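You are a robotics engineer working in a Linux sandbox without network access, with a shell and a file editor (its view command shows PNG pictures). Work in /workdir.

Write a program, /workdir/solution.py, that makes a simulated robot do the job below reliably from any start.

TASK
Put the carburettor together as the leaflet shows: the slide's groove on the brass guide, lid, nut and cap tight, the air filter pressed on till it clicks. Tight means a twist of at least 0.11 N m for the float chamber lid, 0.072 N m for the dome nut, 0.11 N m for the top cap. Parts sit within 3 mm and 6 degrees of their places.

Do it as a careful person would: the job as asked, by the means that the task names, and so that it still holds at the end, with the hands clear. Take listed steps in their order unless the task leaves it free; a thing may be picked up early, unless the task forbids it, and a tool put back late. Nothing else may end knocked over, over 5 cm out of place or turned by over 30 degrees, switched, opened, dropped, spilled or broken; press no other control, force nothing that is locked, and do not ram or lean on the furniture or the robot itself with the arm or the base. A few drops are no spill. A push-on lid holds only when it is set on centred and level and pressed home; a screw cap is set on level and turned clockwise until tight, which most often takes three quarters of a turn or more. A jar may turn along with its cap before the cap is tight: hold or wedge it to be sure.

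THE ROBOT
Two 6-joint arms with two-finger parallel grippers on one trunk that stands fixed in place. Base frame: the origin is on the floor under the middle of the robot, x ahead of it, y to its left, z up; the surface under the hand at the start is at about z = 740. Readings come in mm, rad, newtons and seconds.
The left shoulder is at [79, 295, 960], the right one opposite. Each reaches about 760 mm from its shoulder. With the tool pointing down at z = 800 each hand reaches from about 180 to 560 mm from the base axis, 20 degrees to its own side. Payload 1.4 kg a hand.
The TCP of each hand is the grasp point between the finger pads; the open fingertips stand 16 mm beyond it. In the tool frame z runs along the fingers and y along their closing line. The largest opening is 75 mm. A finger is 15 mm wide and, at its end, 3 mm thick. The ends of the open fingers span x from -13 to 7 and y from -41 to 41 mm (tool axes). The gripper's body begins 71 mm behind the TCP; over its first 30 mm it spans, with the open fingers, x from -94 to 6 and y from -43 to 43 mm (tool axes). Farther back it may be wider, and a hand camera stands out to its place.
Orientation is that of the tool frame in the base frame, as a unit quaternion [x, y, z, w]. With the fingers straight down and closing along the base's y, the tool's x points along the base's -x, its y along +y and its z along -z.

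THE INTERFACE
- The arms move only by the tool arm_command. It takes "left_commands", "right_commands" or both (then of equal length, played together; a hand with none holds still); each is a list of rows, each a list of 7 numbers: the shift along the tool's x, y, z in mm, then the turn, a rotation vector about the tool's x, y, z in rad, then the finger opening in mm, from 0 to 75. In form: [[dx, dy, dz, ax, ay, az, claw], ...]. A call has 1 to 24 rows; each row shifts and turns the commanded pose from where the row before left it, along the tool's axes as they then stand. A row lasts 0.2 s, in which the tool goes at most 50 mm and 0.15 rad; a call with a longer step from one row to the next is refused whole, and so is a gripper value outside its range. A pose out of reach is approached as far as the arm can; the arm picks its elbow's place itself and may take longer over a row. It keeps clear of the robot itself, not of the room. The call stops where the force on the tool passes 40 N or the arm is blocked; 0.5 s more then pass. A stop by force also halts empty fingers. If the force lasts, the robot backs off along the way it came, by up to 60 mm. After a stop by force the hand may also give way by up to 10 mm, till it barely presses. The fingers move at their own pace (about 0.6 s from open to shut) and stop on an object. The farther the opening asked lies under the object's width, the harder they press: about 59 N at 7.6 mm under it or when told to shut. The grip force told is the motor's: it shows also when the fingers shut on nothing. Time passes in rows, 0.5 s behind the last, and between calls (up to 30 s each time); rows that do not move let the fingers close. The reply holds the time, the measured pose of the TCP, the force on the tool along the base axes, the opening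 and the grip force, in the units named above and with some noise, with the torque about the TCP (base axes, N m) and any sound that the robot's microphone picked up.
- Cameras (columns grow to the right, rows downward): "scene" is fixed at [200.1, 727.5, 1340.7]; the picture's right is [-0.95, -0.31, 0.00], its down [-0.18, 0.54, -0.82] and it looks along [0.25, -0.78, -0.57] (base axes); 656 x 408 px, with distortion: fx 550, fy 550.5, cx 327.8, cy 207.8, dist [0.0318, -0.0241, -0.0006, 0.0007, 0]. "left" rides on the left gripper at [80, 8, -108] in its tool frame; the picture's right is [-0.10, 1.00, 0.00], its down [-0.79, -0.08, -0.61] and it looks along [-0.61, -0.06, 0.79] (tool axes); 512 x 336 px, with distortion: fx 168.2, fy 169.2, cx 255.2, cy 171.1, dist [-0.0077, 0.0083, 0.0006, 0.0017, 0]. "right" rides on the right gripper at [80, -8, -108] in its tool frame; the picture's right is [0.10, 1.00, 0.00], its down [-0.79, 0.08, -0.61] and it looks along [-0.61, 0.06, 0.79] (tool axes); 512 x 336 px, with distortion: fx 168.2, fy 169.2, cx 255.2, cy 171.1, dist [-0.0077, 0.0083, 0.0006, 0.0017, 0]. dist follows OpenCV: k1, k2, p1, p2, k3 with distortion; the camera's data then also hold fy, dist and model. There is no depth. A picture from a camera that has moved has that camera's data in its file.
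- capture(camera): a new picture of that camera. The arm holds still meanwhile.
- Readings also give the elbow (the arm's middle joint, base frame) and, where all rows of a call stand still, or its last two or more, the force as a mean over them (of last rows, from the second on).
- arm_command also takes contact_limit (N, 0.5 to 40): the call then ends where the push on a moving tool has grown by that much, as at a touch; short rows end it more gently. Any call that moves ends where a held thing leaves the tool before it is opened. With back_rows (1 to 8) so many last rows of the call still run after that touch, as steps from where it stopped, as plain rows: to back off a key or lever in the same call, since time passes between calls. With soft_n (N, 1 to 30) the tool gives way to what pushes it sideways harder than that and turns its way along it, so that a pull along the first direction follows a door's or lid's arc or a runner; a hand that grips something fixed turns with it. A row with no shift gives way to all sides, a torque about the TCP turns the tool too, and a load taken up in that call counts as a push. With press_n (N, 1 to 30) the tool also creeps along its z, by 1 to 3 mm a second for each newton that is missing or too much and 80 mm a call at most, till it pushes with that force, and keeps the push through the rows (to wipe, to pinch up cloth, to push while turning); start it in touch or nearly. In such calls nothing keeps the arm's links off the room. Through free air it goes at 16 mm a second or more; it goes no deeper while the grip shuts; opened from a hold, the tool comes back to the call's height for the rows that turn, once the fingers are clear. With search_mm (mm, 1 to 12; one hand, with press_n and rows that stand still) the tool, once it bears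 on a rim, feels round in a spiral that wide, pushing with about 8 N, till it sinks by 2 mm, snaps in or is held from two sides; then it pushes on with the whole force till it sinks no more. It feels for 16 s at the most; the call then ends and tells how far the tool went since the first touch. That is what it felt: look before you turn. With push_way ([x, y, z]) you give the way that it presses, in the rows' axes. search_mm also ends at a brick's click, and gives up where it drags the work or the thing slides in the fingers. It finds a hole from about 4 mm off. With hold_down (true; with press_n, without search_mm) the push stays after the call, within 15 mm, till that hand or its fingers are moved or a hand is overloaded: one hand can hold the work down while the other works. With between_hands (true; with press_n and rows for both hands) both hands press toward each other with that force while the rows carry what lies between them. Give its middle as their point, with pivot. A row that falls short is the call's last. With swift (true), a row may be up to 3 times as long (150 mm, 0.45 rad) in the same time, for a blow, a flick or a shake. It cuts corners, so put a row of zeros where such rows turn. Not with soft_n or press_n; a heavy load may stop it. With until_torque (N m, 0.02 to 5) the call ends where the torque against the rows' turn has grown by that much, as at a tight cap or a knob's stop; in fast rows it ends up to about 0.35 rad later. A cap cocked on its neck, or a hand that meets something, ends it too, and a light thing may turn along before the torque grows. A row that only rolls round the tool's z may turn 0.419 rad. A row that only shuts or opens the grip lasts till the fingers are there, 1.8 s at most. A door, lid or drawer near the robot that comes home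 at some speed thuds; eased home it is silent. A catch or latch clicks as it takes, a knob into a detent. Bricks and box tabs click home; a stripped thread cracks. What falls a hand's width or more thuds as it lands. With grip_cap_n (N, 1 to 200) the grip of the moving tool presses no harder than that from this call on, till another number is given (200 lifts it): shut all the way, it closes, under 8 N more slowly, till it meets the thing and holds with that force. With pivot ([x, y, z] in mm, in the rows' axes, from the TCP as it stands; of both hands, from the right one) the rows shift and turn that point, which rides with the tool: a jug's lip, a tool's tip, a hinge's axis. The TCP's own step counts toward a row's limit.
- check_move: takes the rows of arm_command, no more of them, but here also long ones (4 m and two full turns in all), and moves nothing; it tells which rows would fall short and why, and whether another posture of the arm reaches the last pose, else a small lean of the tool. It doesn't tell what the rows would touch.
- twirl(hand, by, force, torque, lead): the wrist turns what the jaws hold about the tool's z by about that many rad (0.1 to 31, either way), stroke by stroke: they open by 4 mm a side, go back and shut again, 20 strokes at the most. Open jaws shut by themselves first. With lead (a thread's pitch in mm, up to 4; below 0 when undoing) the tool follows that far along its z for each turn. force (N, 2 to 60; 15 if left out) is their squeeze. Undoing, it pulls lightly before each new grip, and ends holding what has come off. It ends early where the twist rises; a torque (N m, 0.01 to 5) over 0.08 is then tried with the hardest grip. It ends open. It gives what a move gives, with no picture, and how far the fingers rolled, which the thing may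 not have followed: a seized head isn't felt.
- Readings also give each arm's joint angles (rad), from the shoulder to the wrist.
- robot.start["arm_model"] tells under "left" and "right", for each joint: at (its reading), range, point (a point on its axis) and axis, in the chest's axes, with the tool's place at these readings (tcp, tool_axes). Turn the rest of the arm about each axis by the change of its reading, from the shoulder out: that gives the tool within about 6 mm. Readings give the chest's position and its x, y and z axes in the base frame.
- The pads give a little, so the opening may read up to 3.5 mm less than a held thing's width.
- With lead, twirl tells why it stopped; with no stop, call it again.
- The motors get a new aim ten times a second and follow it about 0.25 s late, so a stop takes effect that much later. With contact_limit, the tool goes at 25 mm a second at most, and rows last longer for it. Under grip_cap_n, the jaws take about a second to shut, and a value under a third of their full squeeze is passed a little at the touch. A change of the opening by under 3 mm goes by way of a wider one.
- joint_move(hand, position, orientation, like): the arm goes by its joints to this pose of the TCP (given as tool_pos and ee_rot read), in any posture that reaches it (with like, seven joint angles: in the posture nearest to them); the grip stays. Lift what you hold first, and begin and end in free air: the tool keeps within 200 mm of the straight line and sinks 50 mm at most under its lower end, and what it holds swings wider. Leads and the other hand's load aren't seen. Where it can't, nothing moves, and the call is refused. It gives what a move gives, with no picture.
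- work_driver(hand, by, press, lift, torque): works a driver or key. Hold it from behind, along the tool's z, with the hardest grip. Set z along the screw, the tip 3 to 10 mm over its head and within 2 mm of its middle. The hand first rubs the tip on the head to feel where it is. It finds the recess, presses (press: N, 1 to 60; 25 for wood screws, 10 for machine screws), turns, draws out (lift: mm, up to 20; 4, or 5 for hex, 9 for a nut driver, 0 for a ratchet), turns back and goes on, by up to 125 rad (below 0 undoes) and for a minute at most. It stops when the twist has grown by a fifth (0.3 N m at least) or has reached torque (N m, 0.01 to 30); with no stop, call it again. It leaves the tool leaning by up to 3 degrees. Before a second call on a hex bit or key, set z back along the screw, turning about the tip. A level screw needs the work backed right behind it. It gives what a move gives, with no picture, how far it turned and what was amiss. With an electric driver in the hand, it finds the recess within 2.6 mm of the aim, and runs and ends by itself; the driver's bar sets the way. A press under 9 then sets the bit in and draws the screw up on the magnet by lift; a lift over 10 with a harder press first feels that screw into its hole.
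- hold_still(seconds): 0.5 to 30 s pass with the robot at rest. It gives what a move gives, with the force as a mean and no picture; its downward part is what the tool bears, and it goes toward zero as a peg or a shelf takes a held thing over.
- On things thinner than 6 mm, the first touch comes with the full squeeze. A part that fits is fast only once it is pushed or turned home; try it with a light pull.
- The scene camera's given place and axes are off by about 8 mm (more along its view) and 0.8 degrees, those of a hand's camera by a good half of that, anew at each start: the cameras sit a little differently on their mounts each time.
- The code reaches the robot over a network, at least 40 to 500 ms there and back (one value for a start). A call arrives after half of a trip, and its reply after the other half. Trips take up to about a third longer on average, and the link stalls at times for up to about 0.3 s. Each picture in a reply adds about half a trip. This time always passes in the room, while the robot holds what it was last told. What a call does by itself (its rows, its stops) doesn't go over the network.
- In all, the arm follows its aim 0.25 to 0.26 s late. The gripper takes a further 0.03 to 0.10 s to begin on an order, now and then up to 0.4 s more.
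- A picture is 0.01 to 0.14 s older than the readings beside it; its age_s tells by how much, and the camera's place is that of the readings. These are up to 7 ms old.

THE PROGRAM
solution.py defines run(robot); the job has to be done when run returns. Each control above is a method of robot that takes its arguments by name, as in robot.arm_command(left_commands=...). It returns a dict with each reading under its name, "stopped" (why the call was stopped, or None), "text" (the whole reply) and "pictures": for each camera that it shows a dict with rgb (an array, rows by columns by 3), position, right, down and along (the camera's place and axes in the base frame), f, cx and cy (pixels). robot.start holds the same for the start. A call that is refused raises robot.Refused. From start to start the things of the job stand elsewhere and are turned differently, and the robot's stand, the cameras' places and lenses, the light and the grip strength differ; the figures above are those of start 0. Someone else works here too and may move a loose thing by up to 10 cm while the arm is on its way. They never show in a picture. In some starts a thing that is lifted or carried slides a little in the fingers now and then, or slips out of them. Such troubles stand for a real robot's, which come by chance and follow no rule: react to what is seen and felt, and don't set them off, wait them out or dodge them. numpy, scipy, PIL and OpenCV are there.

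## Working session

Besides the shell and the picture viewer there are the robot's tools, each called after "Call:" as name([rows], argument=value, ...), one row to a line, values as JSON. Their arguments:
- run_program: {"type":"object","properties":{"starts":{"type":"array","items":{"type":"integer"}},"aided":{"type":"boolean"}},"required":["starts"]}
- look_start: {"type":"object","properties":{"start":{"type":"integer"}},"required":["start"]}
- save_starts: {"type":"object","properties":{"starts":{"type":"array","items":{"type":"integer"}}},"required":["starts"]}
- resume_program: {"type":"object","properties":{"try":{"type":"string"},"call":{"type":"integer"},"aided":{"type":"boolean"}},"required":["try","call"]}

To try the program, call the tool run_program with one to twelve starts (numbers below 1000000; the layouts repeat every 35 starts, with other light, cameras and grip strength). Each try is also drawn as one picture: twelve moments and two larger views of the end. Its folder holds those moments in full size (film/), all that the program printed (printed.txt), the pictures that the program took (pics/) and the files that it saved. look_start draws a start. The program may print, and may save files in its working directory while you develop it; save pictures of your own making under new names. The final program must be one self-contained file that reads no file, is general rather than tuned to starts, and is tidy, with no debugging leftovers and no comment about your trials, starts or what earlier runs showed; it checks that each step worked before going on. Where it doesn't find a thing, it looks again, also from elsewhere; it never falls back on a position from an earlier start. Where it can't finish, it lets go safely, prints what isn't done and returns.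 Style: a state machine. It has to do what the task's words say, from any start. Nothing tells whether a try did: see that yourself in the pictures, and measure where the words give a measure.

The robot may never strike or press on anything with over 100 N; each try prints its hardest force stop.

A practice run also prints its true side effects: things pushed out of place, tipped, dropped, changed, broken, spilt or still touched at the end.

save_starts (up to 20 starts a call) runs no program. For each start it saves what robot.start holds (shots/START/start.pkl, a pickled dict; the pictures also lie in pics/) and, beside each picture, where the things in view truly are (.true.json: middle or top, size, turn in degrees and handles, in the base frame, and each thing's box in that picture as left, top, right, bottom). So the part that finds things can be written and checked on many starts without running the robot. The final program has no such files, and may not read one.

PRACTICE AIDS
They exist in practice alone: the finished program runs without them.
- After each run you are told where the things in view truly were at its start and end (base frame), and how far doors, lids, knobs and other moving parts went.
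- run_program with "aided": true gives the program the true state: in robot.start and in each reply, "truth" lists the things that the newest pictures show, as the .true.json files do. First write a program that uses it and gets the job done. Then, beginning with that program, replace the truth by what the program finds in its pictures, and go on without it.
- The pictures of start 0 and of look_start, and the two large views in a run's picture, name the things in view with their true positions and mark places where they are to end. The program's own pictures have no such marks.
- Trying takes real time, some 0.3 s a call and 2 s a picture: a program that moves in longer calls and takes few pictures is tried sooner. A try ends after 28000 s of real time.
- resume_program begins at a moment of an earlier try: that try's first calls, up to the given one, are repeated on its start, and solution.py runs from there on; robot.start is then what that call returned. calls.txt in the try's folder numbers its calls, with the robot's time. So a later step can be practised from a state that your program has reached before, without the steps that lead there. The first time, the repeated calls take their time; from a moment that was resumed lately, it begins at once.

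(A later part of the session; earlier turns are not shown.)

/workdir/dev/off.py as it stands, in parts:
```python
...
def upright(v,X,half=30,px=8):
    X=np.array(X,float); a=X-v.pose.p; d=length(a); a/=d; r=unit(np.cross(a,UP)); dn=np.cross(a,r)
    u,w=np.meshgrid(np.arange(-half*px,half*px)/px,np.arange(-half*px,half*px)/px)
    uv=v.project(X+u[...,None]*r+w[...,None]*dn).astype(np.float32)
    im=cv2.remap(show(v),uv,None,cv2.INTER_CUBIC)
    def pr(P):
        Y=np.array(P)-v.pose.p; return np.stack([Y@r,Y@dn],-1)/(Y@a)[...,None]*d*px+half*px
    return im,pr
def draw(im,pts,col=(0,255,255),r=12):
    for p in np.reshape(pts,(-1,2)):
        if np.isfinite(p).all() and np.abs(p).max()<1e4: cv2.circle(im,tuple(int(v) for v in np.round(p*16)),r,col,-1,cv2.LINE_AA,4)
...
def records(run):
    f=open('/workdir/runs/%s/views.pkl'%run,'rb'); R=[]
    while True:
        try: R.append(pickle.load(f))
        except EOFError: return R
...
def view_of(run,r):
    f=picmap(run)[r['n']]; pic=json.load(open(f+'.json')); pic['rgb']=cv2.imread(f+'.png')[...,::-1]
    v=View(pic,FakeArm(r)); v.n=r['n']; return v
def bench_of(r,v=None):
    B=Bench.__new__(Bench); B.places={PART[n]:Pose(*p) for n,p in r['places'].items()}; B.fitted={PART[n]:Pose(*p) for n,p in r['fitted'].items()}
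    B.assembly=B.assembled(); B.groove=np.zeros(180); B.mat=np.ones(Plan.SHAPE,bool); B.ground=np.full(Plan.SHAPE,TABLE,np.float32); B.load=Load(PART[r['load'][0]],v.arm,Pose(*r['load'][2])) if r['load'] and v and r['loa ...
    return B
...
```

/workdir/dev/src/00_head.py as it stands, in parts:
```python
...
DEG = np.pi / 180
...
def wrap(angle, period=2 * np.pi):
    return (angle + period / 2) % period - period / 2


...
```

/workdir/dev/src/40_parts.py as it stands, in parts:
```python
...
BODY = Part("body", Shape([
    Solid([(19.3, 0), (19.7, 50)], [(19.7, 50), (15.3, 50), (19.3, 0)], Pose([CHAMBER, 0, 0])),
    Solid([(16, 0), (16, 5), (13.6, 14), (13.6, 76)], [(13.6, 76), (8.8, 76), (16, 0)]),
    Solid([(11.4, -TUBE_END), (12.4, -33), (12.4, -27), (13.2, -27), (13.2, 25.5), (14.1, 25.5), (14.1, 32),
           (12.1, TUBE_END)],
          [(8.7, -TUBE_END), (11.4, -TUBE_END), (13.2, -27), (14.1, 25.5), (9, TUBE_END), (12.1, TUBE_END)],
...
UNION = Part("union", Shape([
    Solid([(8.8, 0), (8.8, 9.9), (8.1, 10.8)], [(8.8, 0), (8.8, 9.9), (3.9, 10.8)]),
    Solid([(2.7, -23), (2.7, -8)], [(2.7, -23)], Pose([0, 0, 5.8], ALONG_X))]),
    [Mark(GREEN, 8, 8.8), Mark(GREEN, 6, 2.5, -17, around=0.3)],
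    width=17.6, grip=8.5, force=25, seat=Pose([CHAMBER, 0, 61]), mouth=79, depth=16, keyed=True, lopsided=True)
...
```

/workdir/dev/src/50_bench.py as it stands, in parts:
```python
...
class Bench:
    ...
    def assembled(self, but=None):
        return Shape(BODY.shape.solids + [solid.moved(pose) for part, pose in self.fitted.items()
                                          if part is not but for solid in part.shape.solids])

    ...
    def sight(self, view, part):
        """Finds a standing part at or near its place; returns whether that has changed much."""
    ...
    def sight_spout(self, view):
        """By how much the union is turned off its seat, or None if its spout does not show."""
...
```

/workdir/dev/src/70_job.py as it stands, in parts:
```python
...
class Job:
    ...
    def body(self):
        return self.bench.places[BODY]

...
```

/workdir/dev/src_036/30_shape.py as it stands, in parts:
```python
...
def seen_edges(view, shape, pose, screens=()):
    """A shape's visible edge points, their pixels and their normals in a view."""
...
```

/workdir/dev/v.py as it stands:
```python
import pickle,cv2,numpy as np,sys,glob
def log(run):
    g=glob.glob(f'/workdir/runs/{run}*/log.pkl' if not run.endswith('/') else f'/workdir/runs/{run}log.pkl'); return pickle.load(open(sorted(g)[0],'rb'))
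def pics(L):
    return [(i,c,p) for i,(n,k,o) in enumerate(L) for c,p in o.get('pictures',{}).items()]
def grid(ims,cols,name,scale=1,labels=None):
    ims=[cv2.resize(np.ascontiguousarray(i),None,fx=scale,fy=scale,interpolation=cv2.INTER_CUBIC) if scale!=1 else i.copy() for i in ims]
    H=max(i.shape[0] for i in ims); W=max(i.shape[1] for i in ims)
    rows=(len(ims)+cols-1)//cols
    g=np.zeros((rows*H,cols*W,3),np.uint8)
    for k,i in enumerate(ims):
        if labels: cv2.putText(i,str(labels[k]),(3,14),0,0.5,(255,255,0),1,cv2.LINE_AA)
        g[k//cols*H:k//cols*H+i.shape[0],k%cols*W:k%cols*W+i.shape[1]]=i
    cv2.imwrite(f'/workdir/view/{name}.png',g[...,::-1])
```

Call:
run_program(starts=[7,8,10,11,14,15,4,6,1,9,13,16], aided=true)

```text
start 7: the program ran to its end; ended at 2047 s after 991 calls; force stops 0; side effects: none; picture: runs/037_start7/film.png
truly, at the start (base frame, mm): carburettor body middle [458.0, 105.0, 778.0], turned 148.0 degrees; brass float middle [551.0, 261.0, 758.0], turned -127.0 degrees; fuel union middle [417.0, 15.0, 745.0], turned -10.0 degrees; throttle slide middle [541.0, 153.0, 757.0], turned -7.0 degrees; slide spring middle [562.0, 85.0, 755.0], turned -179.0 degrees; float chamber lid middle [365.0, 83.0, 757.0], turned -97.0 degrees; dome nut middle [594.0, 93.0, 748.0], turned 14.0 degrees; top cap middle [416.0, -36.0, 754.0], turned -123.0 degrees; air filter middle [612.0, 7.0, 754.0], turned -127.0 degrees
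truly, at the end (base frame, mm): carburettor body middle [392.0, 27.0, 778.0], turned 150.0 degrees; fuel union middle [423.0, 13.0, 807.0], turned 149.0 degrees; float chamber lid middle [417.0, 17.0, 802.0], turned -109.0 degrees; dome nut middle [417.0, 17.0, 820.0], turned 86.0 degrees; top cap middle [377.0, 40.0, 825.0], turned 135.0 degrees; air filter middle [397.0, 75.0, 774.0], turned -30.0 degrees; sprocket middle [575.0, 440.0, 761.0], turned -70.0 degrees
INSERT: a pose is out of reach
INSERT: a pose is out of reach
The carburettor is put together.
flo@35 lid@71 uni@194 nut@261 sli@610 spr@741 cap@779 fil@887 @987 calls 991 pics 213 real 2428 s cpu 136

start 8: the program ran to its end; ended at 2525 s after 1244 calls; force stops 0; side effects: none; picture: runs/037_start8/film.png
truly, at the start (base frame, mm): carburettor body middle [430.0, 63.0, 778.0], turned 142.0 degrees; brass float middle [418.0, 146.0, 758.0], turned -5.0 degrees; fuel union middle [519.0, 186.0, 745.0], turned 25.0 degrees; throttle slide middle [468.0, 185.0, 757.0], turned -44.0 degrees; slide spring middle [288.0, 131.0, 755.0], turned -148.0 degrees; float chamber lid middle [532.0, -38.0, 757.0], turned -116.0 degrees; dome nut middle [574.0, 47.0, 748.0], turned 13.0 degrees; top cap middle [365.0, 153.0, 754.0], turned 76.0 degrees; air filter middle [296.0, -7.0, 754.0], turned 96.0 degrees; sprocket middle [525.0, 390.0, 761.0], turned -70.0 degrees; wheel hub middle [525.0, 555.0, 768.0], turned -90.0 degrees
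truly, at the end (base frame, mm): carburettor body middle [406.0, 50.0, 778.0], turned 149.0 degrees; fuel union middle [436.0, 37.0, 807.0], turned 155.0 degrees; float chamber lid middle [430.0, 41.0, 802.0], turned -116.0 degrees; dome nut middle [430.0, 41.0, 820.0], turned 82.0 degrees; top cap middle [390.0, 64.0, 825.0], turned -164.0 degrees; air filter middle [411.0, 99.0, 774.0], turned 149.0 degrees; sprocket middle [525.0, 390.0, 761.0], turned -70.0 degrees; wheel hub middle [525.0, 555.0, 768.0], turned -90.0 degrees
INSERT: the body is not where it was
PUSH_ON: the arm stopped: stopped in row 5 (right hand): the arm was blocked; the commanded pose is now the measured one
The carburettor is put together.
flo@35 lid@85 uni@292 nut@347 sli@532 spr@768 cap@809 fil@1078 @1240 calls 1244 pics 245 real 2955 s cpu 163

start 10: the program ran to its end; ended at 523 s after 162 calls; force stops 0; side effects: none; picture: runs/037_start10/film.png
truly, at the start (base frame, mm): carburettor body middle [589.0, 14.0, 778.0], turned 1.0 degrees; brass float middle [467.0, 206.0, 758.0], turned -18.0 degrees; fuel union middle [469.0, 148.0, 745.0], turned 111.0 degrees; throttle slide middle [486.0, 54.0, 757.0], turned 146.0 degrees; slide spring middle [342.0, -24.0, 755.0], turned -77.0 degrees; float chamber lid middle [565.0, 265.0, 757.0], turned -71.0 degrees; dome nut middle [362.0, 55.0, 748.0], turned 34.0 degrees; top cap middle [416.0, -75.0, 754.0], turned 110.0 degrees; air filter middle [533.0, 133.0, 754.0], turned 163.0 degrees; sprocket middle [575.0, 390.0, 761.0], turned -70.0 degrees
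truly, at the end (base frame, mm): carburettor body middle [589.0, 14.0, 778.0], turned 1.0 degrees; brass float middle [467.0, 206.0, 758.0], turned -18.0 degrees; fuel union middle [469.0, 148.0, 745.0], turned 111.0 degrees; throttle slide middle [486.0, 54.0, 757.0], turned 146.0 degrees; slide spring middle [342.0, -24.0, 755.0], turned -77.0 degrees; float chamber lid middle [565.0, 265.0, 757.0], turned -71.0 degrees; dome nut middle [362.0, 55.0, 748.0], turned 34.0 degrees; top cap middle [416.0, -75.0, 754.0], turned 110.0 degrees; air filter middle [533.0, 133.0, 754.0], turned 163.0 degrees; sprocket middle [575.0, 390.0, 761.0], turned -70.0 degrees
CHOOSE: no arm can bring the float and the body together
CHOOSE: no arm can bring the float and the body together
CHOOSE: no arm can bring the float and the body together
CHOOSE: no arm can bring the float and the body together
CHOOSE: the body is not found
CHOOSE: no arm can bring the float and the body together
Not fitted: float, lid, union, nut, slide, spring, cap, filter
flo@35 calls 162 pics 48 real 586 s cpu 87

start 11: the program ran to its end; ended at 1695 s after 849 calls; force stops 0; side effects: none; picture: runs/037_start11/film.png
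truly, at the start (base frame, mm): carburettor body middle [388.0, -34.0, 778.0], turned -152.0 degrees; brass float middle [550.0, -98.0, 758.0], turned 18.0 degrees; fuel union middle [547.0, 57.0, 745.0], turned 30.0 degrees; throttle slide middle [345.0, -153.0, 757.0], turned -41.0 degrees; slide spring middle [570.0, -55.0, 755.0], turned 126.0 degrees; float chamber lid middle [370.0, 208.0, 757.0], turned 73.0 degrees; dome nut middle [576.0, 160.0, 748.0], turned 151.0 degrees; top cap middle [448.0, -132.0, 754.0], turned -55.0 degrees; air filter middle [607.0, 38.0, 754.0], turned -1.0 degrees; sprocket middle [625.0, 340.0, 761.0], turned -70.0 degrees
truly, at the end (base frame, mm): carburettor body middle [408.0, -68.0, 778.0], turned 72.0 degrees; fuel union middle [402.0, -101.0, 807.0], turned 72.0 degrees; slide spring middle [570.0, -55.0, 755.0], turned 126.0 degrees; float chamber lid middle [404.0, -94.0, 802.0], turned 156.0 degrees; dome nut middle [404.0, -94.0, 820.0], turned 46.0 degrees; top cap middle [448.0, -132.0, 754.0], turned -55.0 degrees; air filter middle [607.0, 38.0, 754.0], turned -1.0 degrees; sprocket middle [625.0, 340.0, 761.0], turned -70.0 degrees
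CHOOSE: no arm can bring the toppled slide and the body together
CHOOSE: no arm can bring the toppled slide and the body together
FETCH: the fingers shut to 26 mm on the slide
FETCH: the fingers shut to 26 mm on the slide
CHOOSE: no arm can bring the toppled slide and the body together
CHOOSE: no arm can bring the toppled slide and the body together
Not fitted: slide, spring, cap, filter
flo@35 lid@106 uni@336 nut@415 sli@672 calls 849 pics 175 real 1912 s cpu 139

start 14: the program ran to its end; ended at 2084 s after 1015 calls; force stops 0; side effects: none; picture: runs/037_start14/film.png
truly, at the start (base frame, mm): carburettor body middle [489.0, 126.0, 778.0], turned -101.0 degrees; brass float middle [469.0, -120.0, 758.0], turned -79.0 degrees; fuel union middle [564.0, 46.0, 745.0], turned -113.0 degrees; throttle slide middle [560.0, -40.0, 757.0], turned 162.0 degrees; slide spring middle [422.0, 0.0, 755.0], turned 71.0 degrees; float chamber lid middle [478.0, 0.0, 757.0], turned -13.0 degrees; dome nut middle [517.0, -57.0, 748.0], turned -4.0 degrees; top cap middle [566.0, 140.0, 754.0], turned 137.0 degrees; air filter middle [603.0, -134.0, 754.0], turned -55.0 degrees; sprocket middle [575.0, 340.0, 761.0], turned -70.0 degrees
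truly, at the end (base frame, mm): carburettor body middle [402.0, 110.0, 778.0], turned -75.0 degrees; fuel union middle [389.0, 141.0, 807.0], turned -71.0 degrees; slide spring middle [422.0, 0.0, 755.0], turned 71.0 degrees; float chamber lid middle [391.0, 134.0, 802.0], turned -115.0 degrees; dome nut middle [391.0, 134.0, 820.0], turned -144.0 degrees; top cap middle [600.0, 137.0, 754.0], turned 130.0 degrees; air filter middle [603.0, -134.0, 754.0], turned -55.0 degrees; sprocket middle [575.0, 340.0, 761.0], turned -70.0 degrees; wheel hub middle [575.0, 505.0, 768.0], turned -90.0 degrees
REGRIP: the fingers shut to 0 mm on the nut
FETCH: the fingers shut to 26 mm on the slide
FETCH: the fingers shut to 26 mm on the slide
CHOOSE: the slide is not found
FETCH: the slide is not where it was
CHOOSE: the slide makes no headway
Not fitted: slide, spring, cap, filter
flo@35 lid@104 uni@329 nut@392 sli@773 sli@1015 calls 1015 pics 207 real 2286 s cpu 168

start 15: the program ran to its end; ended at 1423 s after 697 calls; force stops 0; side effects: none; picture: runs/037_start15/film.png
truly, at the start (base frame, mm): carburettor body middle [530.0, 55.0, 778.0], turned 158.0 degrees; brass float middle [513.0, 166.0, 758.0], turned 89.0 degrees; fuel union middle [441.0, 122.0, 745.0], turned -170.0 degrees; throttle slide middle [414.0, 167.0, 757.0], turned 0.0 degrees; slide spring middle [351.0, -73.0, 755.0], turned -21.0 degrees; float chamber lid middle [340.0, -162.0, 757.0], turned -65.0 degrees; dome nut middle [443.0, 34.0, 748.0], turned -59.0 degrees; top cap middle [314.0, 59.0, 754.0], turned 166.0 degrees; air filter middle [249.0, -17.0, 754.0], turned -107.0 degrees; sprocket middle [525.0, 340.0, 761.0], turned -70.0 degrees; wheel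 hub middle [525.0, 505.0, 768.0], turned -90.0 degrees; carburettor leaflet middle [735.0, 60.0, 873.0], turned -94.0 degrees
truly, at the end (base frame, mm): carburettor body middle [332.0, -21.0, 778.0], turned 55.0 degrees; fuel union middle [317.0, -50.0, 807.0], turned 58.0 degrees; slide spring middle [351.0, -73.0, 755.0], turned -21.0 degrees; float chamber lid middle [320.0, -44.0, 802.0], turned 171.0 degrees; dome nut middle [320.0, -44.0, 820.0], turned 3.0 degrees; top cap middle [314.0, 59.0, 754.0], turned 166.0 degrees; air filter middle [249.0, -17.0, 754.0], turned -107.0 degrees; sprocket middle [525.0, 340.0, 761.0], turned -70.0 degrees; wheel hub middle [525.0, 505.0, 768.0], turned -90.0 degrees
FETCH: the fingers shut to 26 mm on the slide
FETCH: the fingers shut to 26 mm on the slide
CHOOSE: no arm can bring the toppled slide and the body together
CHOOSE: no arm can bring the toppled slide and the body together
CHOOSE: no arm can bring the toppled slide and the body together
CHOOSE: no arm can bring the toppled slide and the body together
Not fitted: slide, spring, cap, filter
flo@35 lid@97 uni@248 nut@279 sli@505 calls 697 pics 148 real 1673 s cpu 133

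start 4: the program ran to its end; ended at 1601 s after 810 calls; force stops 0; side effects: none; picture: runs/037_start4/film.png
truly, at the start (base frame, mm): carburettor body middle [352.0, -102.0, 778.0], turned -17.0 degrees; brass float middle [536.0, 24.0, 758.0], turned -72.0 degrees; fuel union middle [346.0, 138.0, 745.0], turned 96.0 degrees; throttle slide middle [476.0, 74.0, 757.0], turned -42.0 degrees; slide spring middle [490.0, 181.0, 755.0], turned -46.0 degrees; float chamber lid middle [431.0, 5.0, 757.0], turned 91.0 degrees; dome nut middle [303.0, 75.0, 748.0], turned 165.0 degrees; top cap middle [246.0, 82.0, 754.0], turned 16.0 degrees; air filter middle [564.0, 171.0, 754.0], turned -178.0 degrees; sprocket middle [525.0, 390.0, 761.0], turned -70.0 degrees
truly, at the end (base frame, mm): carburettor body middle [326.0, -63.0, 778.0], turned -118.0 degrees; fuel union middle [333.0, -31.0, 807.0], turned -74.0 degrees; throttle slide middle [476.0, 74.0, 757.0], turned -42.0 degrees; slide spring middle [490.0, 181.0, 755.0], turned -46.0 degrees; float chamber lid middle [335.0, -38.0, 802.0], turned -75.0 degrees; dome nut middle [335.0, -38.0, 820.0], turned -77.0 degrees; top cap middle [246.0, 82.0, 754.0], turned 16.0 degrees; air filter middle [564.0, 171.0, 754.0], turned -178.0 degrees; sprocket middle [525.0, 390.0, 761.0], turned -70.0 degrees; wheel hub middle [525.0, 555.0, 768.0], turned -90.0 degrees
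mode loosen
CHOOSE: the nut makes no headway
CHOOSE: the nut makes no headway
Not fitted: nut, slide, spring, cap, filter
flo@35 lid@65 uni@237 nut@340 nut@629 nut@745 nut@777 calls 810 pics 170 real 1840 s cpu 137

start 6: the program ran to its end; ended at 2455 s after 1225 calls; force stops 0; side effects: none; picture: runs/037_start6/film.png
truly, at the start (base frame, mm): carburettor body middle [542.0, -80.0, 778.0], turned 25.0 degrees; brass float middle [389.0, 63.0, 758.0], turned -81.0 degrees; fuel union middle [549.0, 138.0, 745.0], turned -66.0 degrees; throttle slide middle [402.0, -149.0, 757.0], turned 146.0 degrees; slide spring middle [434.0, -20.0, 755.0], turned 2.0 degrees; float chamber lid middle [262.0, 138.0, 757.0], turned 76.0 degrees; dome nut middle [445.0, -135.0, 748.0], turned -122.0 degrees; top cap middle [355.0, -68.0, 754.0], turned -77.0 degrees; air filter middle [490.0, 36.0, 754.0], turned -99.0 degrees; sprocket middle [525.0, 290.0, 761.0], turned -70.0 degrees
truly, at the end (base frame, mm): carburettor body middle [319.0, 26.0, 778.0], turned -15.0 degrees; fuel union middle [287.0, 24.0, 807.0], turned 35.0 degrees; throttle slide middle [402.0, -149.0, 757.0], turned 146.0 degrees; slide spring middle [434.0, -20.0, 755.0], turned 2.0 degrees; float chamber lid middle [293.0, 28.0, 802.0], turned 31.0 degrees; dome nut middle [293.0, 28.0, 820.0], turned 180.0 degrees; top cap middle [355.0, -68.0, 754.0], turned -77.0 degrees; air filter middle [490.0, 36.0, 754.0], turned -99.0 degrees; sprocket middle [525.0, 290.0, 761.0], turned -70.0 degrees; wheel hub middle [525.0, 455.0, 768.0], turned -90.0 degrees
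mode loosen
SET_DOWN: the arm stopped: stopped in row 18 (right hand): the held thing left the tool; the commanded pose is now the measured one
the body has slipped out
CHOOSE: the nut makes no headway
CHOOSE: the nut makes no headway
CHOOSE: the nut makes no headway
CHOOSE: the nut makes no headway
Not fitted: nut, slide, spring, cap, filter
flo@35 lid@83 uni@306 nut@343 nut@632 nut@773 nut@811 nut@958 nut@1099 nut@1134 calls 1225 pics 240 real 2581 s cpu 190

start 1: the program ran to its end; ended at 1192 s after 484 calls; force stops 0; side effects: none; picture: runs/037_start1/film.png
truly, at the start (base frame, mm): carburettor body middle [500.0, -96.0, 778.0], turned -35.0 degrees; brass float middle [437.0, 164.0, 758.0], turned 85.0 degrees; fuel union middle [377.0, 95.0, 745.0], turned -77.0 degrees; throttle slide middle [274.0, -67.0, 757.0], turned -75.0 degrees; slide spring middle [352.0, -65.0, 755.0], turned 159.0 degrees; float chamber lid middle [268.0, 61.0, 757.0], turned 61.0 degrees; dome nut middle [406.0, 6.0, 748.0], turned 109.0 degrees; top cap middle [311.0, -204.0, 754.0], turned 118.0 degrees; air filter middle [241.0, 163.0, 754.0], turned -149.0 degrees; sprocket middle [475.0, 290.0, 761.0], turned -70.0 degrees; carburettor leaflet middle [683.0, 8.0, 873.0], turned -89.0 degrees; wheel hub middle [475.0, 455.0, 768.0], turned -90.0 degrees
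truly, at the end (base frame, mm): carburettor body middle [500.0, -96.0, 778.0], turned -35.0 degrees; brass float middle [382.0, -20.0, 754.0], turned -106.0 degrees; fuel union middle [377.0, 95.0, 745.0], turned -77.0 degrees; throttle slide middle [289.0, -41.0, 749.0], turned -16.0 degrees; slide spring middle [356.0, 39.0, 755.0], turned -85.0 degrees; float chamber lid middle [292.0, 50.0, 757.0], turned -20.0 degrees; dome nut middle [386.0, 4.0, 747.0], turned -130.0 degrees; top cap middle [322.0, -2.0, 754.0], turned -134.0 degrees; air filter middle [328.0, -84.0, 765.0], turned -146.0 degrees; sprocket middle [475.0, 290.0, 761.0], turned -70.0 degrees; wheel hub middle [475.0, 455.0, 768.0], turned -90.0 degrees
mode topple
the slide has slipped out
calls 484 pics 110 real 1304 s cpu 137

start 9: the program ran to its end; ended at 875 s after 332 calls; force stops 0; side effects: none; picture: runs/037_start9/film.png
truly, at the start (base frame, mm): carburettor body middle [414.0, -138.0, 778.0], turned -1.0 degrees; brass float middle [434.0, -56.0, 758.0], turned 71.0 degrees; fuel union middle [557.0, 75.0, 745.0], turned -97.0 degrees; throttle slide middle [617.0, -92.0, 757.0], turned -79.0 degrees; slide spring middle [600.0, -126.0, 755.0], turned -152.0 degrees; float chamber lid middle [528.0, -158.0, 757.0], turned -111.0 degrees; dome nut middle [412.0, 23.0, 748.0], turned -89.0 degrees; top cap middle [611.0, -229.0, 754.0], turned 55.0 degrees; air filter middle [564.0, -20.0, 754.0], turned 3.0 degrees
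truly, at the end (base frame, mm): carburettor body middle [414.0, -138.0, 778.0], turned -1.0 degrees; brass float middle [434.0, -56.0, 758.0], turned 71.0 degrees; fuel union middle [557.0, 75.0, 745.0], turned -97.0 degrees; throttle slide middle [617.0, -92.0, 757.0], turned -79.0 degrees; slide spring middle [375.0, -46.0, 755.0], turned 127.0 degrees; float chamber lid middle [435.0, 32.0, 775.0], turned -150.0 degrees; dome nut middle [489.0, -35.0, 748.0], turned -88.0 degrees; top cap middle [342.0, 0.0, 754.0], turned 17.0 degrees; air filter middle [451.0, 37.0, 754.0], turned -171.0 degrees; sprocket middle [625.0, 240.0, 761.0], turned -70.0 degrees; wheel hub middle [625.0, 405.0, 768.0], turned -90.0 degrees
mode topple
calls 332 pics 80 real 984 s cpu 116

start 13: the program ran to its end; ended at 961 s after 366 calls; force stops 0; side effects: none; picture: runs/037_start13/film.png
truly, at the start (base frame, mm): carburettor body middle [259.0, -84.0, 778.0], turned 99.0 degrees; brass float middle [479.0, -43.0, 758.0], turned -166.0 degrees; fuel union middle [343.0, -75.0, 745.0], turned -78.0 degrees; throttle slide middle [428.0, 0.0, 757.0], turned -143.0 degrees; slide spring middle [352.0, -167.0, 755.0], turned 22.0 degrees; float chamber lid middle [265.0, 136.0, 757.0], turned -143.0 degrees; dome nut middle [300.0, -221.0, 748.0], turned 150.0 degrees; top cap middle [398.0, 68.0, 754.0], turned 145.0 degrees; air filter middle [487.0, -206.0, 754.0], turned -10.0 degrees; wheel hub middle [475.0, 455.0, 768.0], turned -90.0 degrees; sprocket middle [475.0, 290.0, 761.0], turned -70.0 degrees; wheel hub leaflet middle [724.0, 455.0, 873.0], turned -90.0 degrees
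truly, at the end (base frame, mm): carburettor body middle [259.0, -84.0, 778.0], turned 99.0 degrees; brass float middle [369.0, 47.0, 754.0], turned 106.0 degrees; fuel union middle [343.0, -75.0, 745.0], turned -78.0 degrees; throttle slide middle [394.0, 19.0, 749.0], turned 88.0 degrees; slide spring middle [371.0, -39.0, 755.0], turned 63.0 degrees; float chamber lid middle [318.0, 142.0, 757.0], turned -157.0 degrees; dome nut middle [347.0, 59.0, 747.0], turned -168.0 degrees; top cap middle [346.0, 16.0, 751.0], turned 8.0 degrees; air filter middle [448.0, -165.0, 754.0], turned -6.0 degrees; sprocket middle [475.0, 290.0, 761.0], turned -70.0 degrees; wheel hub middle [475.0, 455.0, 768.0], turned -90.0 degrees
mode topple
calls 366 pics 89 real 1087 s cpu 119

start 16: the program ran to its end; ended at 771 s after 288 calls; force stops 1, the hardest at 40 N; side effects: none; picture: runs/037_start16/film.png
truly, at the start (base frame, mm): carburettor body middle [413.0, -7.0, 778.0], turned 14.0 degrees; brass float middle [570.0, 21.0, 758.0], turned 91.0 degrees; fuel union middle [342.0, -159.0, 745.0], turned 46.0 degrees; throttle slide middle [649.0, 49.0, 757.0], turned 23.0 degrees; slide spring middle [619.0, -101.0, 755.0], turned 38.0 degrees; float chamber lid middle [515.0, 160.0, 757.0], turned -38.0 degrees; dome nut middle [468.0, -98.0, 748.0], turned 8.0 degrees; top cap middle [584.0, 78.0, 754.0], turned 80.0 degrees; air filter middle [360.0, 183.0, 754.0], turned -11.0 degrees; wheel hub middle [625.0, 505.0, 768.0], turned -90.0 degrees; sprocket middle [625.0, 340.0, 761.0], turned -70.0 degrees
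truly, at the end (base frame, mm): carburettor body middle [441.0, 143.0, 778.0], turned -104.0 degrees; brass float middle [570.0, 21.0, 758.0], turned 91.0 degrees; fuel union middle [342.0, -159.0, 745.0], turned 46.0 degrees; throttle slide middle [609.0, 43.0, 757.0], turned 79.0 degrees; slide spring middle [382.0, 27.0, 755.0], turned 48.0 degrees; float chamber lid middle [385.0, 75.0, 753.0], turned -101.0 degrees; dome nut middle [468.0, -98.0, 748.0], turned 8.0 degrees; top cap middle [348.0, 70.0, 751.0], turned 24.0 degrees; air filter middle [360.0, 183.0, 754.0], turned -11.0 degrees; sprocket middle [625.0, 340.0, 761.0], turned -70.0 degrees
mode topple
calls 288 pics 71 real 848 s cpu 93
```

```bash
cd /workdir/runs; grep -H -E "CHECKED (slide|float)" 037*/log.txt | awk '{print substr($1,5,8),$(NF-13),$(NF-12),$(NF-11),$(NF-10),$(NF-9),$(NF-8),$(NF-7),$(NF-6)}' | head -0; grep -H -E "CHECKED (slide|float)" 037*/log.txt | sed -E 's/^037_(start[0-9]+).*CHECKED/\1/; s/TRUE\(bod.*//' ; echo; for s in 4 6 8; do echo == $s; grep -E "spout|stroke.*TRUE\(nut|LOOSEN|TROUBLE" 037_start$s/log.txt | awk '/spout/{gsub(/[y)]/,"",$8); gsub(/[y)]/,"",$13); d=$8-$13; if(d>180)d-=360; if(d<-180)d+=360; printf "[%s sp %s/%s] ", $1,$4,d; p=1} /stroke/{ if(p) printf "(%s al %s tot %s) ",$4,$6,$8 } /TROUBLE/{printf "TROUBLE "}'; echo; done
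```

```text
start11 float proud 34.0 share 0.10 TRUE(flo 408,-18 z12 y-1 t0) 
start11 slide proud 30.7 share 0.41 TRUE(sli 419,-50 z24 y69 t0) 
start14 float proud 25.1 share 0.15 TRUE(flo 490,151 z12 y-92 t0) 
start14 slide proud 30.0 share 0.42 TRUE(sli 372,-44 z24 y3 t0) 
start15 float proud 23.9 share 0.21 TRUE(flo 358,-30 z12 y-152 t0) 
start15 slide proud 29.2 share 0.41 TRUE(sli 347,-7 z24 y52 t0) 
start4 float proud 36.8 share 0.10 TRUE(flo 326,-99 z12 y-78 t0) 
start6 float proud 25.8 share 0.13 TRUE(flo 519,-94 z12 y-107 t0) 
start7 float proud 39.8 share 0.10 TRUE(flo 483,94 z12 y-160 t0) 
start7 slide proud 36.3 share 0.23 TRUE(sli 464,139 z24 y115 t0) 
start8 float proud 25.0 share 0.23 TRUE(flo 446,45 z12 y-52 t0) 
start8 slide proud 37.8 share 0.16 TRUE(sli 445,14 z24 y-69 t0) 

== 4
[505 sp 2.3/1] [521 sp -9.3/-9] (-88 al -34 tot 2174) [542 sp -10.4/-10] (60 al -6 tot 2108) [559 sp 45.7/47] [564 sp 46.4/47] [583 sp 15.3/15] [598 sp 9.4/10] [613 sp 10.3/10] TROUBLE [631 sp 9.0/10] [646 sp 1.3/10] (-99 al -58 tot 2149) [665 sp -12.0/-11] (59 al -0 tot 2090) (-29 al -3 tot 2116) [693 sp 2.5/5] (-92 al -75 tot 2133) [710 sp -11.0/-10] (59 al -1 tot 2073) (-46 al -3 tot 2115) [741 sp 3.4/4] TROUBLE (-93 al -75 tot 2133) [796 sp -10.6/-11] (59 al 4 tot 2077) 
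== 6
TROUBLE [534 sp -4.4/-4] [548 sp -7.8/-8] (-89 al -28 tot 2180) [563 sp -7.0/-8] (60 al 11 tot 2132) [580 sp 41.8/40] [582 sp 41.7/40] [594 sp 18.9/18] [605 sp 17.3/18] [617 sp 17.9/17] TROUBLE [637 sp 2.1/16] (-57 al -30 tot 2159) [659 sp -7.7/-9] (59 al 0 tot 2100) (-28 al -0 tot 2128) [698 sp 5.9/6] [713 sp 5.6/7] [728 sp 4.6/6] [742 sp 5.3/6] [757 sp 5.5/7] TROUBLE [814 sp 5.8/6] [826 sp 5.8/7] [841 sp 5.2/6] [856 sp 5.7/6] [870 sp 5.4/7] [885 sp 6.1/6] [900 sp 5.6/6] [916 sp 6.5/7] [928 sp 6.5/7] [941 sp 6.5/6] TROUBLE [960 sp 6.3/7] [972 sp 6.4/6] [985 sp 6.0/6] [997 sp 7.3/6] [1012 sp 6.8/7] [1024 sp 1.1/6] (-80 al -78 tot 2129) [1038 sp -6.9/-9] (59 al 1 tot 2071) (-47 al -2 tot 2117) TROUBLE [1137 sp 4.4/4] [1152 sp 4.0/5] [1164 sp 3.3/4] (-90 al -74 tot 2133) [1179 sp -9.0/-9] (59 al 0 tot 2075) 
== 8
[502 sp 4.2/7] [514 sp 3.6/6] (-103 al -73 tot 1239) [532 sp 4.5/5] TROUBLE TROUBLE 
```

```bash
cd /workdir/runs; awk '$1>=360 && $1<=535' 037_start8/log.txt | grep -E "stroke|inserted|entered|spout|TROUB|CHECKED|errand|load" | cut -c1-130; echo; awk '$1>=392 && $1<=773' 037_start14/log.txt | grep -E "inserted|TROUB|CHECKED|errand|spout|SLID" | cut -c1-130;  awk '$1>=392 && $1<=773' 037_start14/log.txt | grep stroke | awk '{printf "%s:%s/%s/%s p%s ", $1,$4,$6,$8,$10}'
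```

```text
 365   793    load nut [-0. -0. -0.] 0.14 vs(-1.1 -2.5 -0.2) 
 368   802    load nut [-0.  0.  0.] 0.22 vs(-2.4 -2.0 0.3) 
 377   817    errand nut left lean 0 None
 390   843    load nut [-0.  -0.1 -0. ] 0.25 vs(-2.7 -2.0 0.2) 
 393   852    load nut [-0.  -0.1 -0. ] 0.14 vs(-3.1 -1.4 1.2) 
 395   855    load nut [-0.  -0.1 -0. ] 0.17 vs(-2.8 -1.7 1.0) 
 416   896    entered [-3.9 -4.   3.6]
 421   902    inserted [-2.9 -3.1  0.6] vs(-3.4 -1.5 0.7 TILT2)
 425   911    stroke -119 along -0 turned 119 proud 17.8 share 0.13 op 14.2 tip 85.0 lag -24 0.13 TRUE(nut 438,40 z70 y72 t38)
 433   931    stroke -119 along 0 turned 238 proud 4.3 share 0.59 op 14.6 tip 81.2 lag -29 0.1 TRUE(nut 446,44 z75 y-44 t0)
 441   950    stroke -119 along -0 turned 357 proud 4.4 share 0.59 op 14.6 tip 81.0 lag -25 0.11 TRUE(nut 446,44 z74 y-164 t0)
 448   966    stroke -119 along -0 turned 476 proud 3.7 share 0.61 op 14.6 tip 80.6 lag -23 0.07 TRUE(nut 446,44 z74 y77 t0)
 455   984    stroke -119 along -0 turned 595 proud 3.7 share 0.73 op 14.6 tip 80.9 lag -22 0.11 TRUE(nut 447,43 z74 y-43 t0)
 462  1000    stroke -119 along -0 turned 714 proud 2.9 share 0.70 op 14.9 tip 80.7 lag -20 0.1 TRUE(nut 447,43 z73 y-163 t0)
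 469  1017    stroke -119 along 1 turned 834 proud 2.7 share 0.54 op 14.6 tip 80.8 lag -23 0.08 TRUE(nut 448,43 z73 y76 t0)
 476  1034    stroke -119 along 0 turned 954 proud 2.3 share 0.41 op 14.6 tip 79.4 lag -17 0.1 TRUE(nut 449,42 z73 y-43 t0)
 484  1054    stroke -119 along -0 turned 1073 proud 2.2 share 0.47 op 14.9 tip 78.7 lag -22 0.07 TRUE(nut 448,42 z72 y-163 t0)
 492  1073    stroke -119 along -0 turned 1191 proud 2.2 share 0.49 op 14.6 tip 79.4 lag -26 0.16 TRUE(nut 448,42 z72 y77 t0)
 499  1090    stroke -118 along -100 turned 1209 proud 1.0 share 0.37 op 14.9 tip 79.8 lag -37 0.27 TRUE(nut 449,48 z72 y-40 t0)
 502  1099    spout 4.2 TRUE(uni 442,45 z61 y23 t0) TRUE(bod 472,59 z0 y16 t0)
 514  1118    spout 3.6 TRUE(uni 441,48 z61 y19 t0) TRUE(bod 472,60 z0 y13 t0)
 528  1144    stroke -103 along -73 turned 1239 proud 3.6 share 0.30 op 14.6 tip 75.6 lag -41 0.29 TRUE(nut 435,58 z72 y-146 t0)
 530  1151    CHECKED nut proud 1.2 share 0.64 TRUE(nut 435,58 z72 y-146 t0) TRUE(bod 444,34 z0 y-78 t0)
 532  1155    spout 4.5 TRUE(uni 433,66 z61 y-73 t0) TRUE(bod 444,34 z0 y-78 t0)
 532  1155    errand slide left lean 20 None

 392   768    CHECKED union proud -0.3 share 0.49 TRUE(uni 518,150 z61 y-166 t0) TRUE(bod 487,137 z0 y-166 t0)
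 392   768    errand nut right lean 20 (array([360.,  20.]), 0)
 417   819    errand nut left lean 0 None
 460   903    inserted [ 0.2 -0.6 -1.1] vs(-3.4 1.4 0.0)
 708  1370 TROUBLE REGRIP the fingers shut to 0 mm on the nut
 713  1376    errand body left lean 20 (array([350.,   0.]), 60)
 759  1470    spout 3.1 TRUE(uni 329,-48 z61 y64 t0) TRUE(bod 343,-17 z0 y59 t0)
 772  1490    CHECKED nut proud 0.8 share 0.70 TRUE(nut 325,-46 z72 y-65 t0) TRUE(bod 351,-40 z0 y4 t0)
 773  1490    spout 3.3 TRUE(uni 318,-47 z61 y8 t0) TRUE(bod 351,-40 z0 y4 t0)
 773  1490    errand slide right lean 20 (array([360.,  40.]), 135)
464:-83/0/83 p6.9 473:-83/0/167 p6.3 481:-89/-0/256 p6.0 489:-89/-0/345 p6.6 496:-89/-1/433 p6.0 504:-89/-0/522 p6.0 512:-71/0/594 p5.9 520:-77/-0/671 p5.6 527:-78/-1/748 p5.1 534:-77/-0/825 p5.3 542:-77/0/903 p5.3 549:-83/-0/986 p4.7 557:-83/-0/1069 p4.3 564:-89/1/1159 p4.4 572:-89/0/1249 p4.0 579:-89/-0/1338 p3.9 587:-89/-0/1427 p3.7 595:-65/0/1492 p3.5 605:-65/0/1558 p3.2 615:-71/1/1630 p2.8 622:-83/0/1713 p2.5 629:-83/1/1797 p2.3 636:-53/-1/1850 p2.2 645:-41/-1/1890 p2.6 652:-35/-0/1925 p1.9 659:-35/-0/1960 p1.6 668:-29/0/1990 p1.2 675:-29/-0/2019 p2.0 683:-35/-1/2053 p1.2 693:-23/-0/2076 p1.3 701:-24/-2/2099 p1.5 756:-29/-1/2127 p0.7 770:-80/-55/2153 p1.0 
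```

```bash
cd /workdir/runs; for s in 1 9 13 16; do echo == $s; grep -E "DROPPED|FOUND|RIGHTED|NO ERRAND|TROUBLE|cannot|errand" 037_start$s/log.txt | cut -c1-170; done
```

```text
== 1
  59   164 DROPPED TRUE(cap 326,-18 z-11 y127 t126) ['toppled cap']
  89   228 DROPPED TRUE(spr 353,37 z-2 y-33 t90) ['toppled cap', 'toppled spring']
 122   309 DROPPED TRUE(sli 258,-71 z-3 y-11 t90) ['toppled cap', 'toppled spring', 'toppled slide']
 155   384 DROPPED TRUE(nut 386,4 z0 y-130 t90) ['toppled cap', 'toppled spring', 'toppled slide', 'toppled nut']
 186   448 DROPPED TRUE(flo 374,-47 z-6 y74 t90) ['toppled cap', 'toppled spring', 'toppled slide', 'toppled nut', 'toppled float']
 213   498 TROUBLE SET_DOWN Trouble('the filter is not where it was')
 217   503 DROPPED TRUE(fil 319,-73 z-9 y-150 t90) ['toppled cap', 'toppled spring', 'toppled nut', 'toppled float', 'toppled slide']
 242   552 TROUBLE SET_DOWN Trouble('the lid is not where it was')
 246   558 DROPPED TRUE(lid 290,62 z-16 y24 t132) ['toppled cap', 'toppled spring', 'toppled nut', 'toppled float', 'toppled slide']
 280   659 FOUND [('toppled lid', array([310.,  57.]), 121), ('toppled cap', array([349., -14.]), -142), ('toppled float', array([397., -49.]), 163), ('toppled nut', arra
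 280   659    errand toppled cap left lean 20 None
 292   715 TROUBLE FETCH Trouble('the fingers shut to 0 mm on the toppled cap')
 297   721 RIGHTED? TRUE(cap 326,-18 z-11 y127 t125)
 297   721    errand toppled cap left lean 20 None
 327   774 RIGHTED? TRUE(cap 322,-2 z0 y-134 t0)
 327   774    errand toppled cap right lean 20 None
 336   805 RIGHTED? TRUE(cap 322,-2 z0 y-134 t0)
 336   805    errand toppled cap right lean 20 None
 338   808 RIGHTED? TRUE(cap 322,-2 z0 y-134 t0)
 338   808    errand toppled spring left lean 20 None
 372   886 RIGHTED? TRUE(spr 356,39 z0 y-85 t180)
 372   886    errand toppled slide right lean 50 None
 382   918 RIGHTED? TRUE(sli 258,-71 z-3 y-11 t90)
 382   918 NO ERRAND no arm can bring the toppled slide and the body together
 382   918    errand toppled nut right lean 20 None
 387   936 RIGHTED? TRUE(nut 386,4 z0 y-130 t90)
 387   936    errand toppled nut right lean 20 None
 389   940 RIGHTED? TRUE(nut 386,4 z0 y-130 t90)
 389   940 NO ERRAND no arm can bring the toppled nut and the body together
 389   940 NO ERRAND no arm can bring the toppled float and the body together
 389   940    errand toppled lid right lean 20 None
 418   998 RIGHTED? TRUE(lid 292,50 z0 y-20 t0)
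 457  1111 FOUND [('toppled float', array([405., -22.]), 163), ('toppled slide', array([279., -69.]), 83)] ['filter']
 457  1111    errand toppled slide right lean 20 None
 474  1165 TROUBLE SET_DOWN Trouble('the arm stopped: stopped in row 10 (right hand): the held thing left the tool; the commanded pose is now the measured one')
 478  1169 RIGHTED? TRUE(sli 289,-41 z0 y-16 t90)
 478  1169    errand nut right lean 0 [320. -60. 740.]
 480  1175 RIGHTED? TRUE(flo 382,-20 z-4 y-106 t90)
 480  1175    errand nut right lean 20 [ 360. -100.  740.]
 482  1181 RIGHTED? TRUE(flo 382,-20 z-4 y-106 t90)
 482  1181 NO ERRAND no arm can bring the toppled float and the body together
== 9
  61   176 DROPPED TRUE(cap 355,15 z-16 y-98 t126) ['toppled cap']
  92   240 DROPPED TRUE(spr 387,-46 z-2 y-150 t90) ['toppled cap']
  99   255 DROPPED TRUE(sli 617,-92 z0 y-79 t0) ['toppled cap']
 105   278 DROPPED TRUE(nut 489,-35 z0 y-88 t0) ['toppled cap']
 112   305 DROPPED TRUE(flo 434,-56 z0 y71 t0) ['toppled cap', 'toppled spring']
 143   373 DROPPED TRUE(fil 421,6 z-9 y150 t90) ['toppled cap', 'toppled spring', 'toppled filter']
 177   452 DROPPED TRUE(lid 435,32 z8 y-150 t149) ['toppled spring', 'toppled filter', 'toppled cap']
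 212   560 FOUND [('toppled cap', array([350.,   3.]), 96), ('toppled spring', array([390., -48.]), -60)] ['lid']
 212   560    errand toppled cap right lean 20 None
 239   647 RIGHTED? TRUE(cap 342,0 z0 y17 t0)
 239   647    errand toppled spring right lean 0 [380. -60. 740.]
 266   702 RIGHTED? TRUE(spr 378,-56 z-2 y90 t90)
 266   702    errand toppled spring right lean 50 None
 292   760 RIGHTED? TRUE(spr 375,-46 z0 y127 t180)
 332   875 FOUND [] ['lid']
== 13
  64   184 DROPPED TRUE(cap 346,16 z-11 y8 t126) ['toppled cap']
  94   251 DROPPED TRUE(spr 373,-35 z-2 y-18 t90) ['toppled cap', 'toppled spring']
 123   319 DROPPED TRUE(sli 394,19 z-1 y88 t90) ['toppled cap', 'toppled spring', 'toppled slide']
 152   382 TROUBLE SET_DOWN Trouble('the nut is not where it was')
 156   387 DROPPED TRUE(nut 348,59 z-4 y-168 t90) ['toppled cap', 'toppled spring', 'toppled slide']
 183   443 DROPPED TRUE(flo 369,47 z-2 y106 t90) ['toppled cap', 'toppled spring', 'toppled slide', 'toppled float']
 187   460 DROPPED TRUE(fil 448,-165 z0 y-6 t0) ['toppled cap', 'toppled spring', 'toppled slide', 'toppled float']
 220   527 DROPPED TRUE(lid 317,124 z-16 y163 t132) ['toppled cap', 'toppled spring', 'toppled slide', 'toppled lid']
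 254   633 FOUND [('toppled lid', array([325., 132.]), -115), ('toppled cap', array([353.,  12.]), 99), ('toppled float', array([380.,  52.]), -165), ('toppled slide', ar
 254   633 NO ERRAND no arm can bring the toppled cap and the body together
 254   633 NO ERRAND no arm can bring the toppled slide and the body together
 254   633 NO ERRAND no arm can bring the toppled float and the body together
 254   633    errand toppled lid left lean 20 None
 280   715 RIGHTED? TRUE(lid 318,142 z0 y-157 t0)
 318   828 FOUND [('toppled cap', array([353.,  12.]), 97), ('toppled float', array([380.,  52.]), -164), ('toppled nut', array([351.,  62.]), -92), ('toppled slide', arr
 318   828 NO ERRAND no arm can bring the toppled cap and the body together
 318   828    errand toppled spring left lean 50 None
 325   870 RIGHTED? TRUE(spr 373,-35 z-2 y-18 t90)
 325   870    errand toppled spring left lean 20 [380. 120. 740.]
 327   876 RIGHTED? TRUE(spr 373,-35 z-2 y-18 t90)
 327   876    errand toppled spring left lean 50 None
 332   888 RIGHTED? TRUE(spr 373,-35 z-2 y-18 t90)
 332   888    errand toppled spring left lean 50 None
 363   946 RIGHTED? TRUE(spr 371,-39 z0 y63 t180)
 363   946 NO ERRAND no arm can bring the toppled slide and the body together
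 363   946 NO ERRAND no arm can bring the toppled nut and the body together
 363   946 NO ERRAND no arm can bring the toppled float and the body together
== 16
  62   179 DROPPED TRUE(cap 343,69 z-11 y49 t124) ['toppled cap']
  90   240 DROPPED TRUE(spr 381,28 z-2 y-140 t90) ['toppled cap']
 108   290 DROPPED TRUE(sli 613,42 z0 y72 t0) ['toppled cap']
 117   322 DROPPED TRUE(nut 468,-98 z0 y8 t0) ['toppled cap', 'toppled nut']
 122   342 DROPPED TRUE(flo 570,21 z0 y91 t0) ['toppled cap', 'toppled nut']
 125   350 DROPPED TRUE(fil 360,183 z0 y-11 t0) ['toppled nut', 'toppled cap', 'toppled spring']
 154   409 DROPPED TRUE(lid 385,75 z-20 y-101 t132) ['toppled nut', 'toppled cap', 'toppled spring']
 188   512 FOUND [('toppled lid', array([378.,  66.]), 124), ('toppled cap', array([334.,  58.]), 68), ('toppled spring', array([370.,  23.]), -51)] []
 188   512 NO ERRAND no arm can bring the toppled cap and the body together
 188   512    errand body left lean 0 [420. 120. 740.]
 219   591 RIGHTED? TRUE(spr 381,28 z-2 y-140 t90)
 219   591    errand toppled spring right lean 20 None
 248   656 RIGHTED? TRUE(spr 382,27 z0 y48 t180)
 248   656 NO ERRAND no arm can bring the toppled lid and the body together
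 288   771 FOUND [('toppled lid', array([377.,  66.]), 123), ('toppled cap', array([334.,  58.]), 69)] []
 288   771 NO ERRAND no arm can bring the toppled cap and the body together
 288   771 NO ERRAND no arm can bring the toppled lid and the body together
```

```bash
cd /workdir/dev; cat > t33.py <<'E'
from off import *
import off
ims=[]
for run,n in [('037_start4',646),('037_start6',637),('037_start6',1024),('037_start8',502),('037_start8',514),('037_start6',548)]:
    r=[r for r in records(run) if r['n']==n][0]; v=view_of(run,r); B=bench_of(r,v); B.sight(v,BODY)
    a=B.sight_spout(v); body=B.places[BODY]; T=r['truth']; print(run,n,a and round(a/DEG,1),(T['union']['yaw']-T['body']['yaw']+180)%360-180,'body err %.1f'%(wrap(body.yaw-T['body']['yaw']*DEG)/DEG))
    im,pr=upright(v,body(UNION.seat.p+[0,0,6]),30,6)
    pose=body@B.fitted[UNION]; draw(im,pr(pose(seen_edges(v,UNION.shape,pose,[(B.assembled(but=UNION),body)])[0])))
    ims.append(im)
cv2.imwrite('/workdir/view/a.png',np.vstack([np.hstack(ims[:3]),np.hstack(ims[3:])])[...,::-1])
E
python t33.py; awk '$1>=393 && $1<=421' ../runs/037_start8/log.txt | grep -E "aim|entered|not loc" | cut -c1-100; grep -B6 -A1 "TROUBLE INSERT" ../runs/037_start7/log.txt ../runs/037_start8/log.txt | cut -c20-140
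```

```text
037_start4 646 1.3 10.0 body err 6.4
037_start6 637 2.1 16.0 body err 14.4
037_start6 1024 1.1 6.0 body err 6.4
037_start8 502 4.2 7.0 body err -0.2
037_start8 514 3.6 6.0 body err -0.5
037_start6 548 -7.8 -8.0 body err 0.7
 395   855    aim [-5.2 -2.1 17.8]
 398   860    aim [-0.8 -0.   4.6]
 404   871    aim [ 0.1 -1.7  4.2]
 410   882    aim [-1.2 -1.4  5.7]
 416   896    entered [-3.9 -4.   3.6]
log.txt- 624  1283    load slide [ 0.  -0.4  0. ] 0.50 vs(11.4 5.9 -0.9 y2) 
log.txt- 624  1283 CARRY slide
log.txt- 627  1295    groove -54 conf 0.41
log.txt- 627  1295    load slide [-0.  -0.1 -0. ] 0.74 vs(11.8 4.3 -0.1 y-52) 
log.txt- 627  1295    sight body [-0.1 -0.1  0.4] 0.56 vs(12.0 4.1 0.0 y0)
log.txt- 627  1295 INSERT slide
log.txt: 627  1295 TROUBLE INSERT a pose is out of reach
log.txt- 627  1295 RECOVER slide

log.txt- 658  1351    sight body [ 0.1  0.  -0.1] 0.53 vs(12.1 4.1 0.0 y0)
log.txt- 658  1351 INSERT slide
log.txt- 660  1354    groove -88 conf 0.90
log.txt- 660  1354    load slide [ 0.   0.1 -0. ] 0.68 vs(11.1 4.3 -0.4 y-87) 
log.txt- 660  1354    sight body [ 0.1 -0.  -0. ] 0.51 vs(12.2 4.1 0.0 y0)
log.txt- 660  1354    aim [-2.9 -1.8 11.1]
log.txt: 660  1354 TROUBLE INSERT a pose is out of reach
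log.txt- 660  1354 RECOVER slide

log.txt- 629  1330    sight body [-0.1  0.  -0. ] 0.49 vs(-2.8 -1.2 0.0 y-0)
log.txt- 629  1330    aim [1.3 0.8 4.7]
log.txt- 634  1341    entered [3.1 2.9 1.5]
log.txt- 638  1346    sight body [ 3.6 -3.6 -0.9] 0.19 vs(-3.8 -0.8 -4.0 y-1 TILT9)
log.txt- 638  1346    search body [447.5  14.8] 0.17 0.11
log.txt- 638  1346    search body None 0.00 0.00
log.txt: 638  1346 TROUBLE INSERT the body is not where it was
log.txt- 638  1346 RECOVER slide
```

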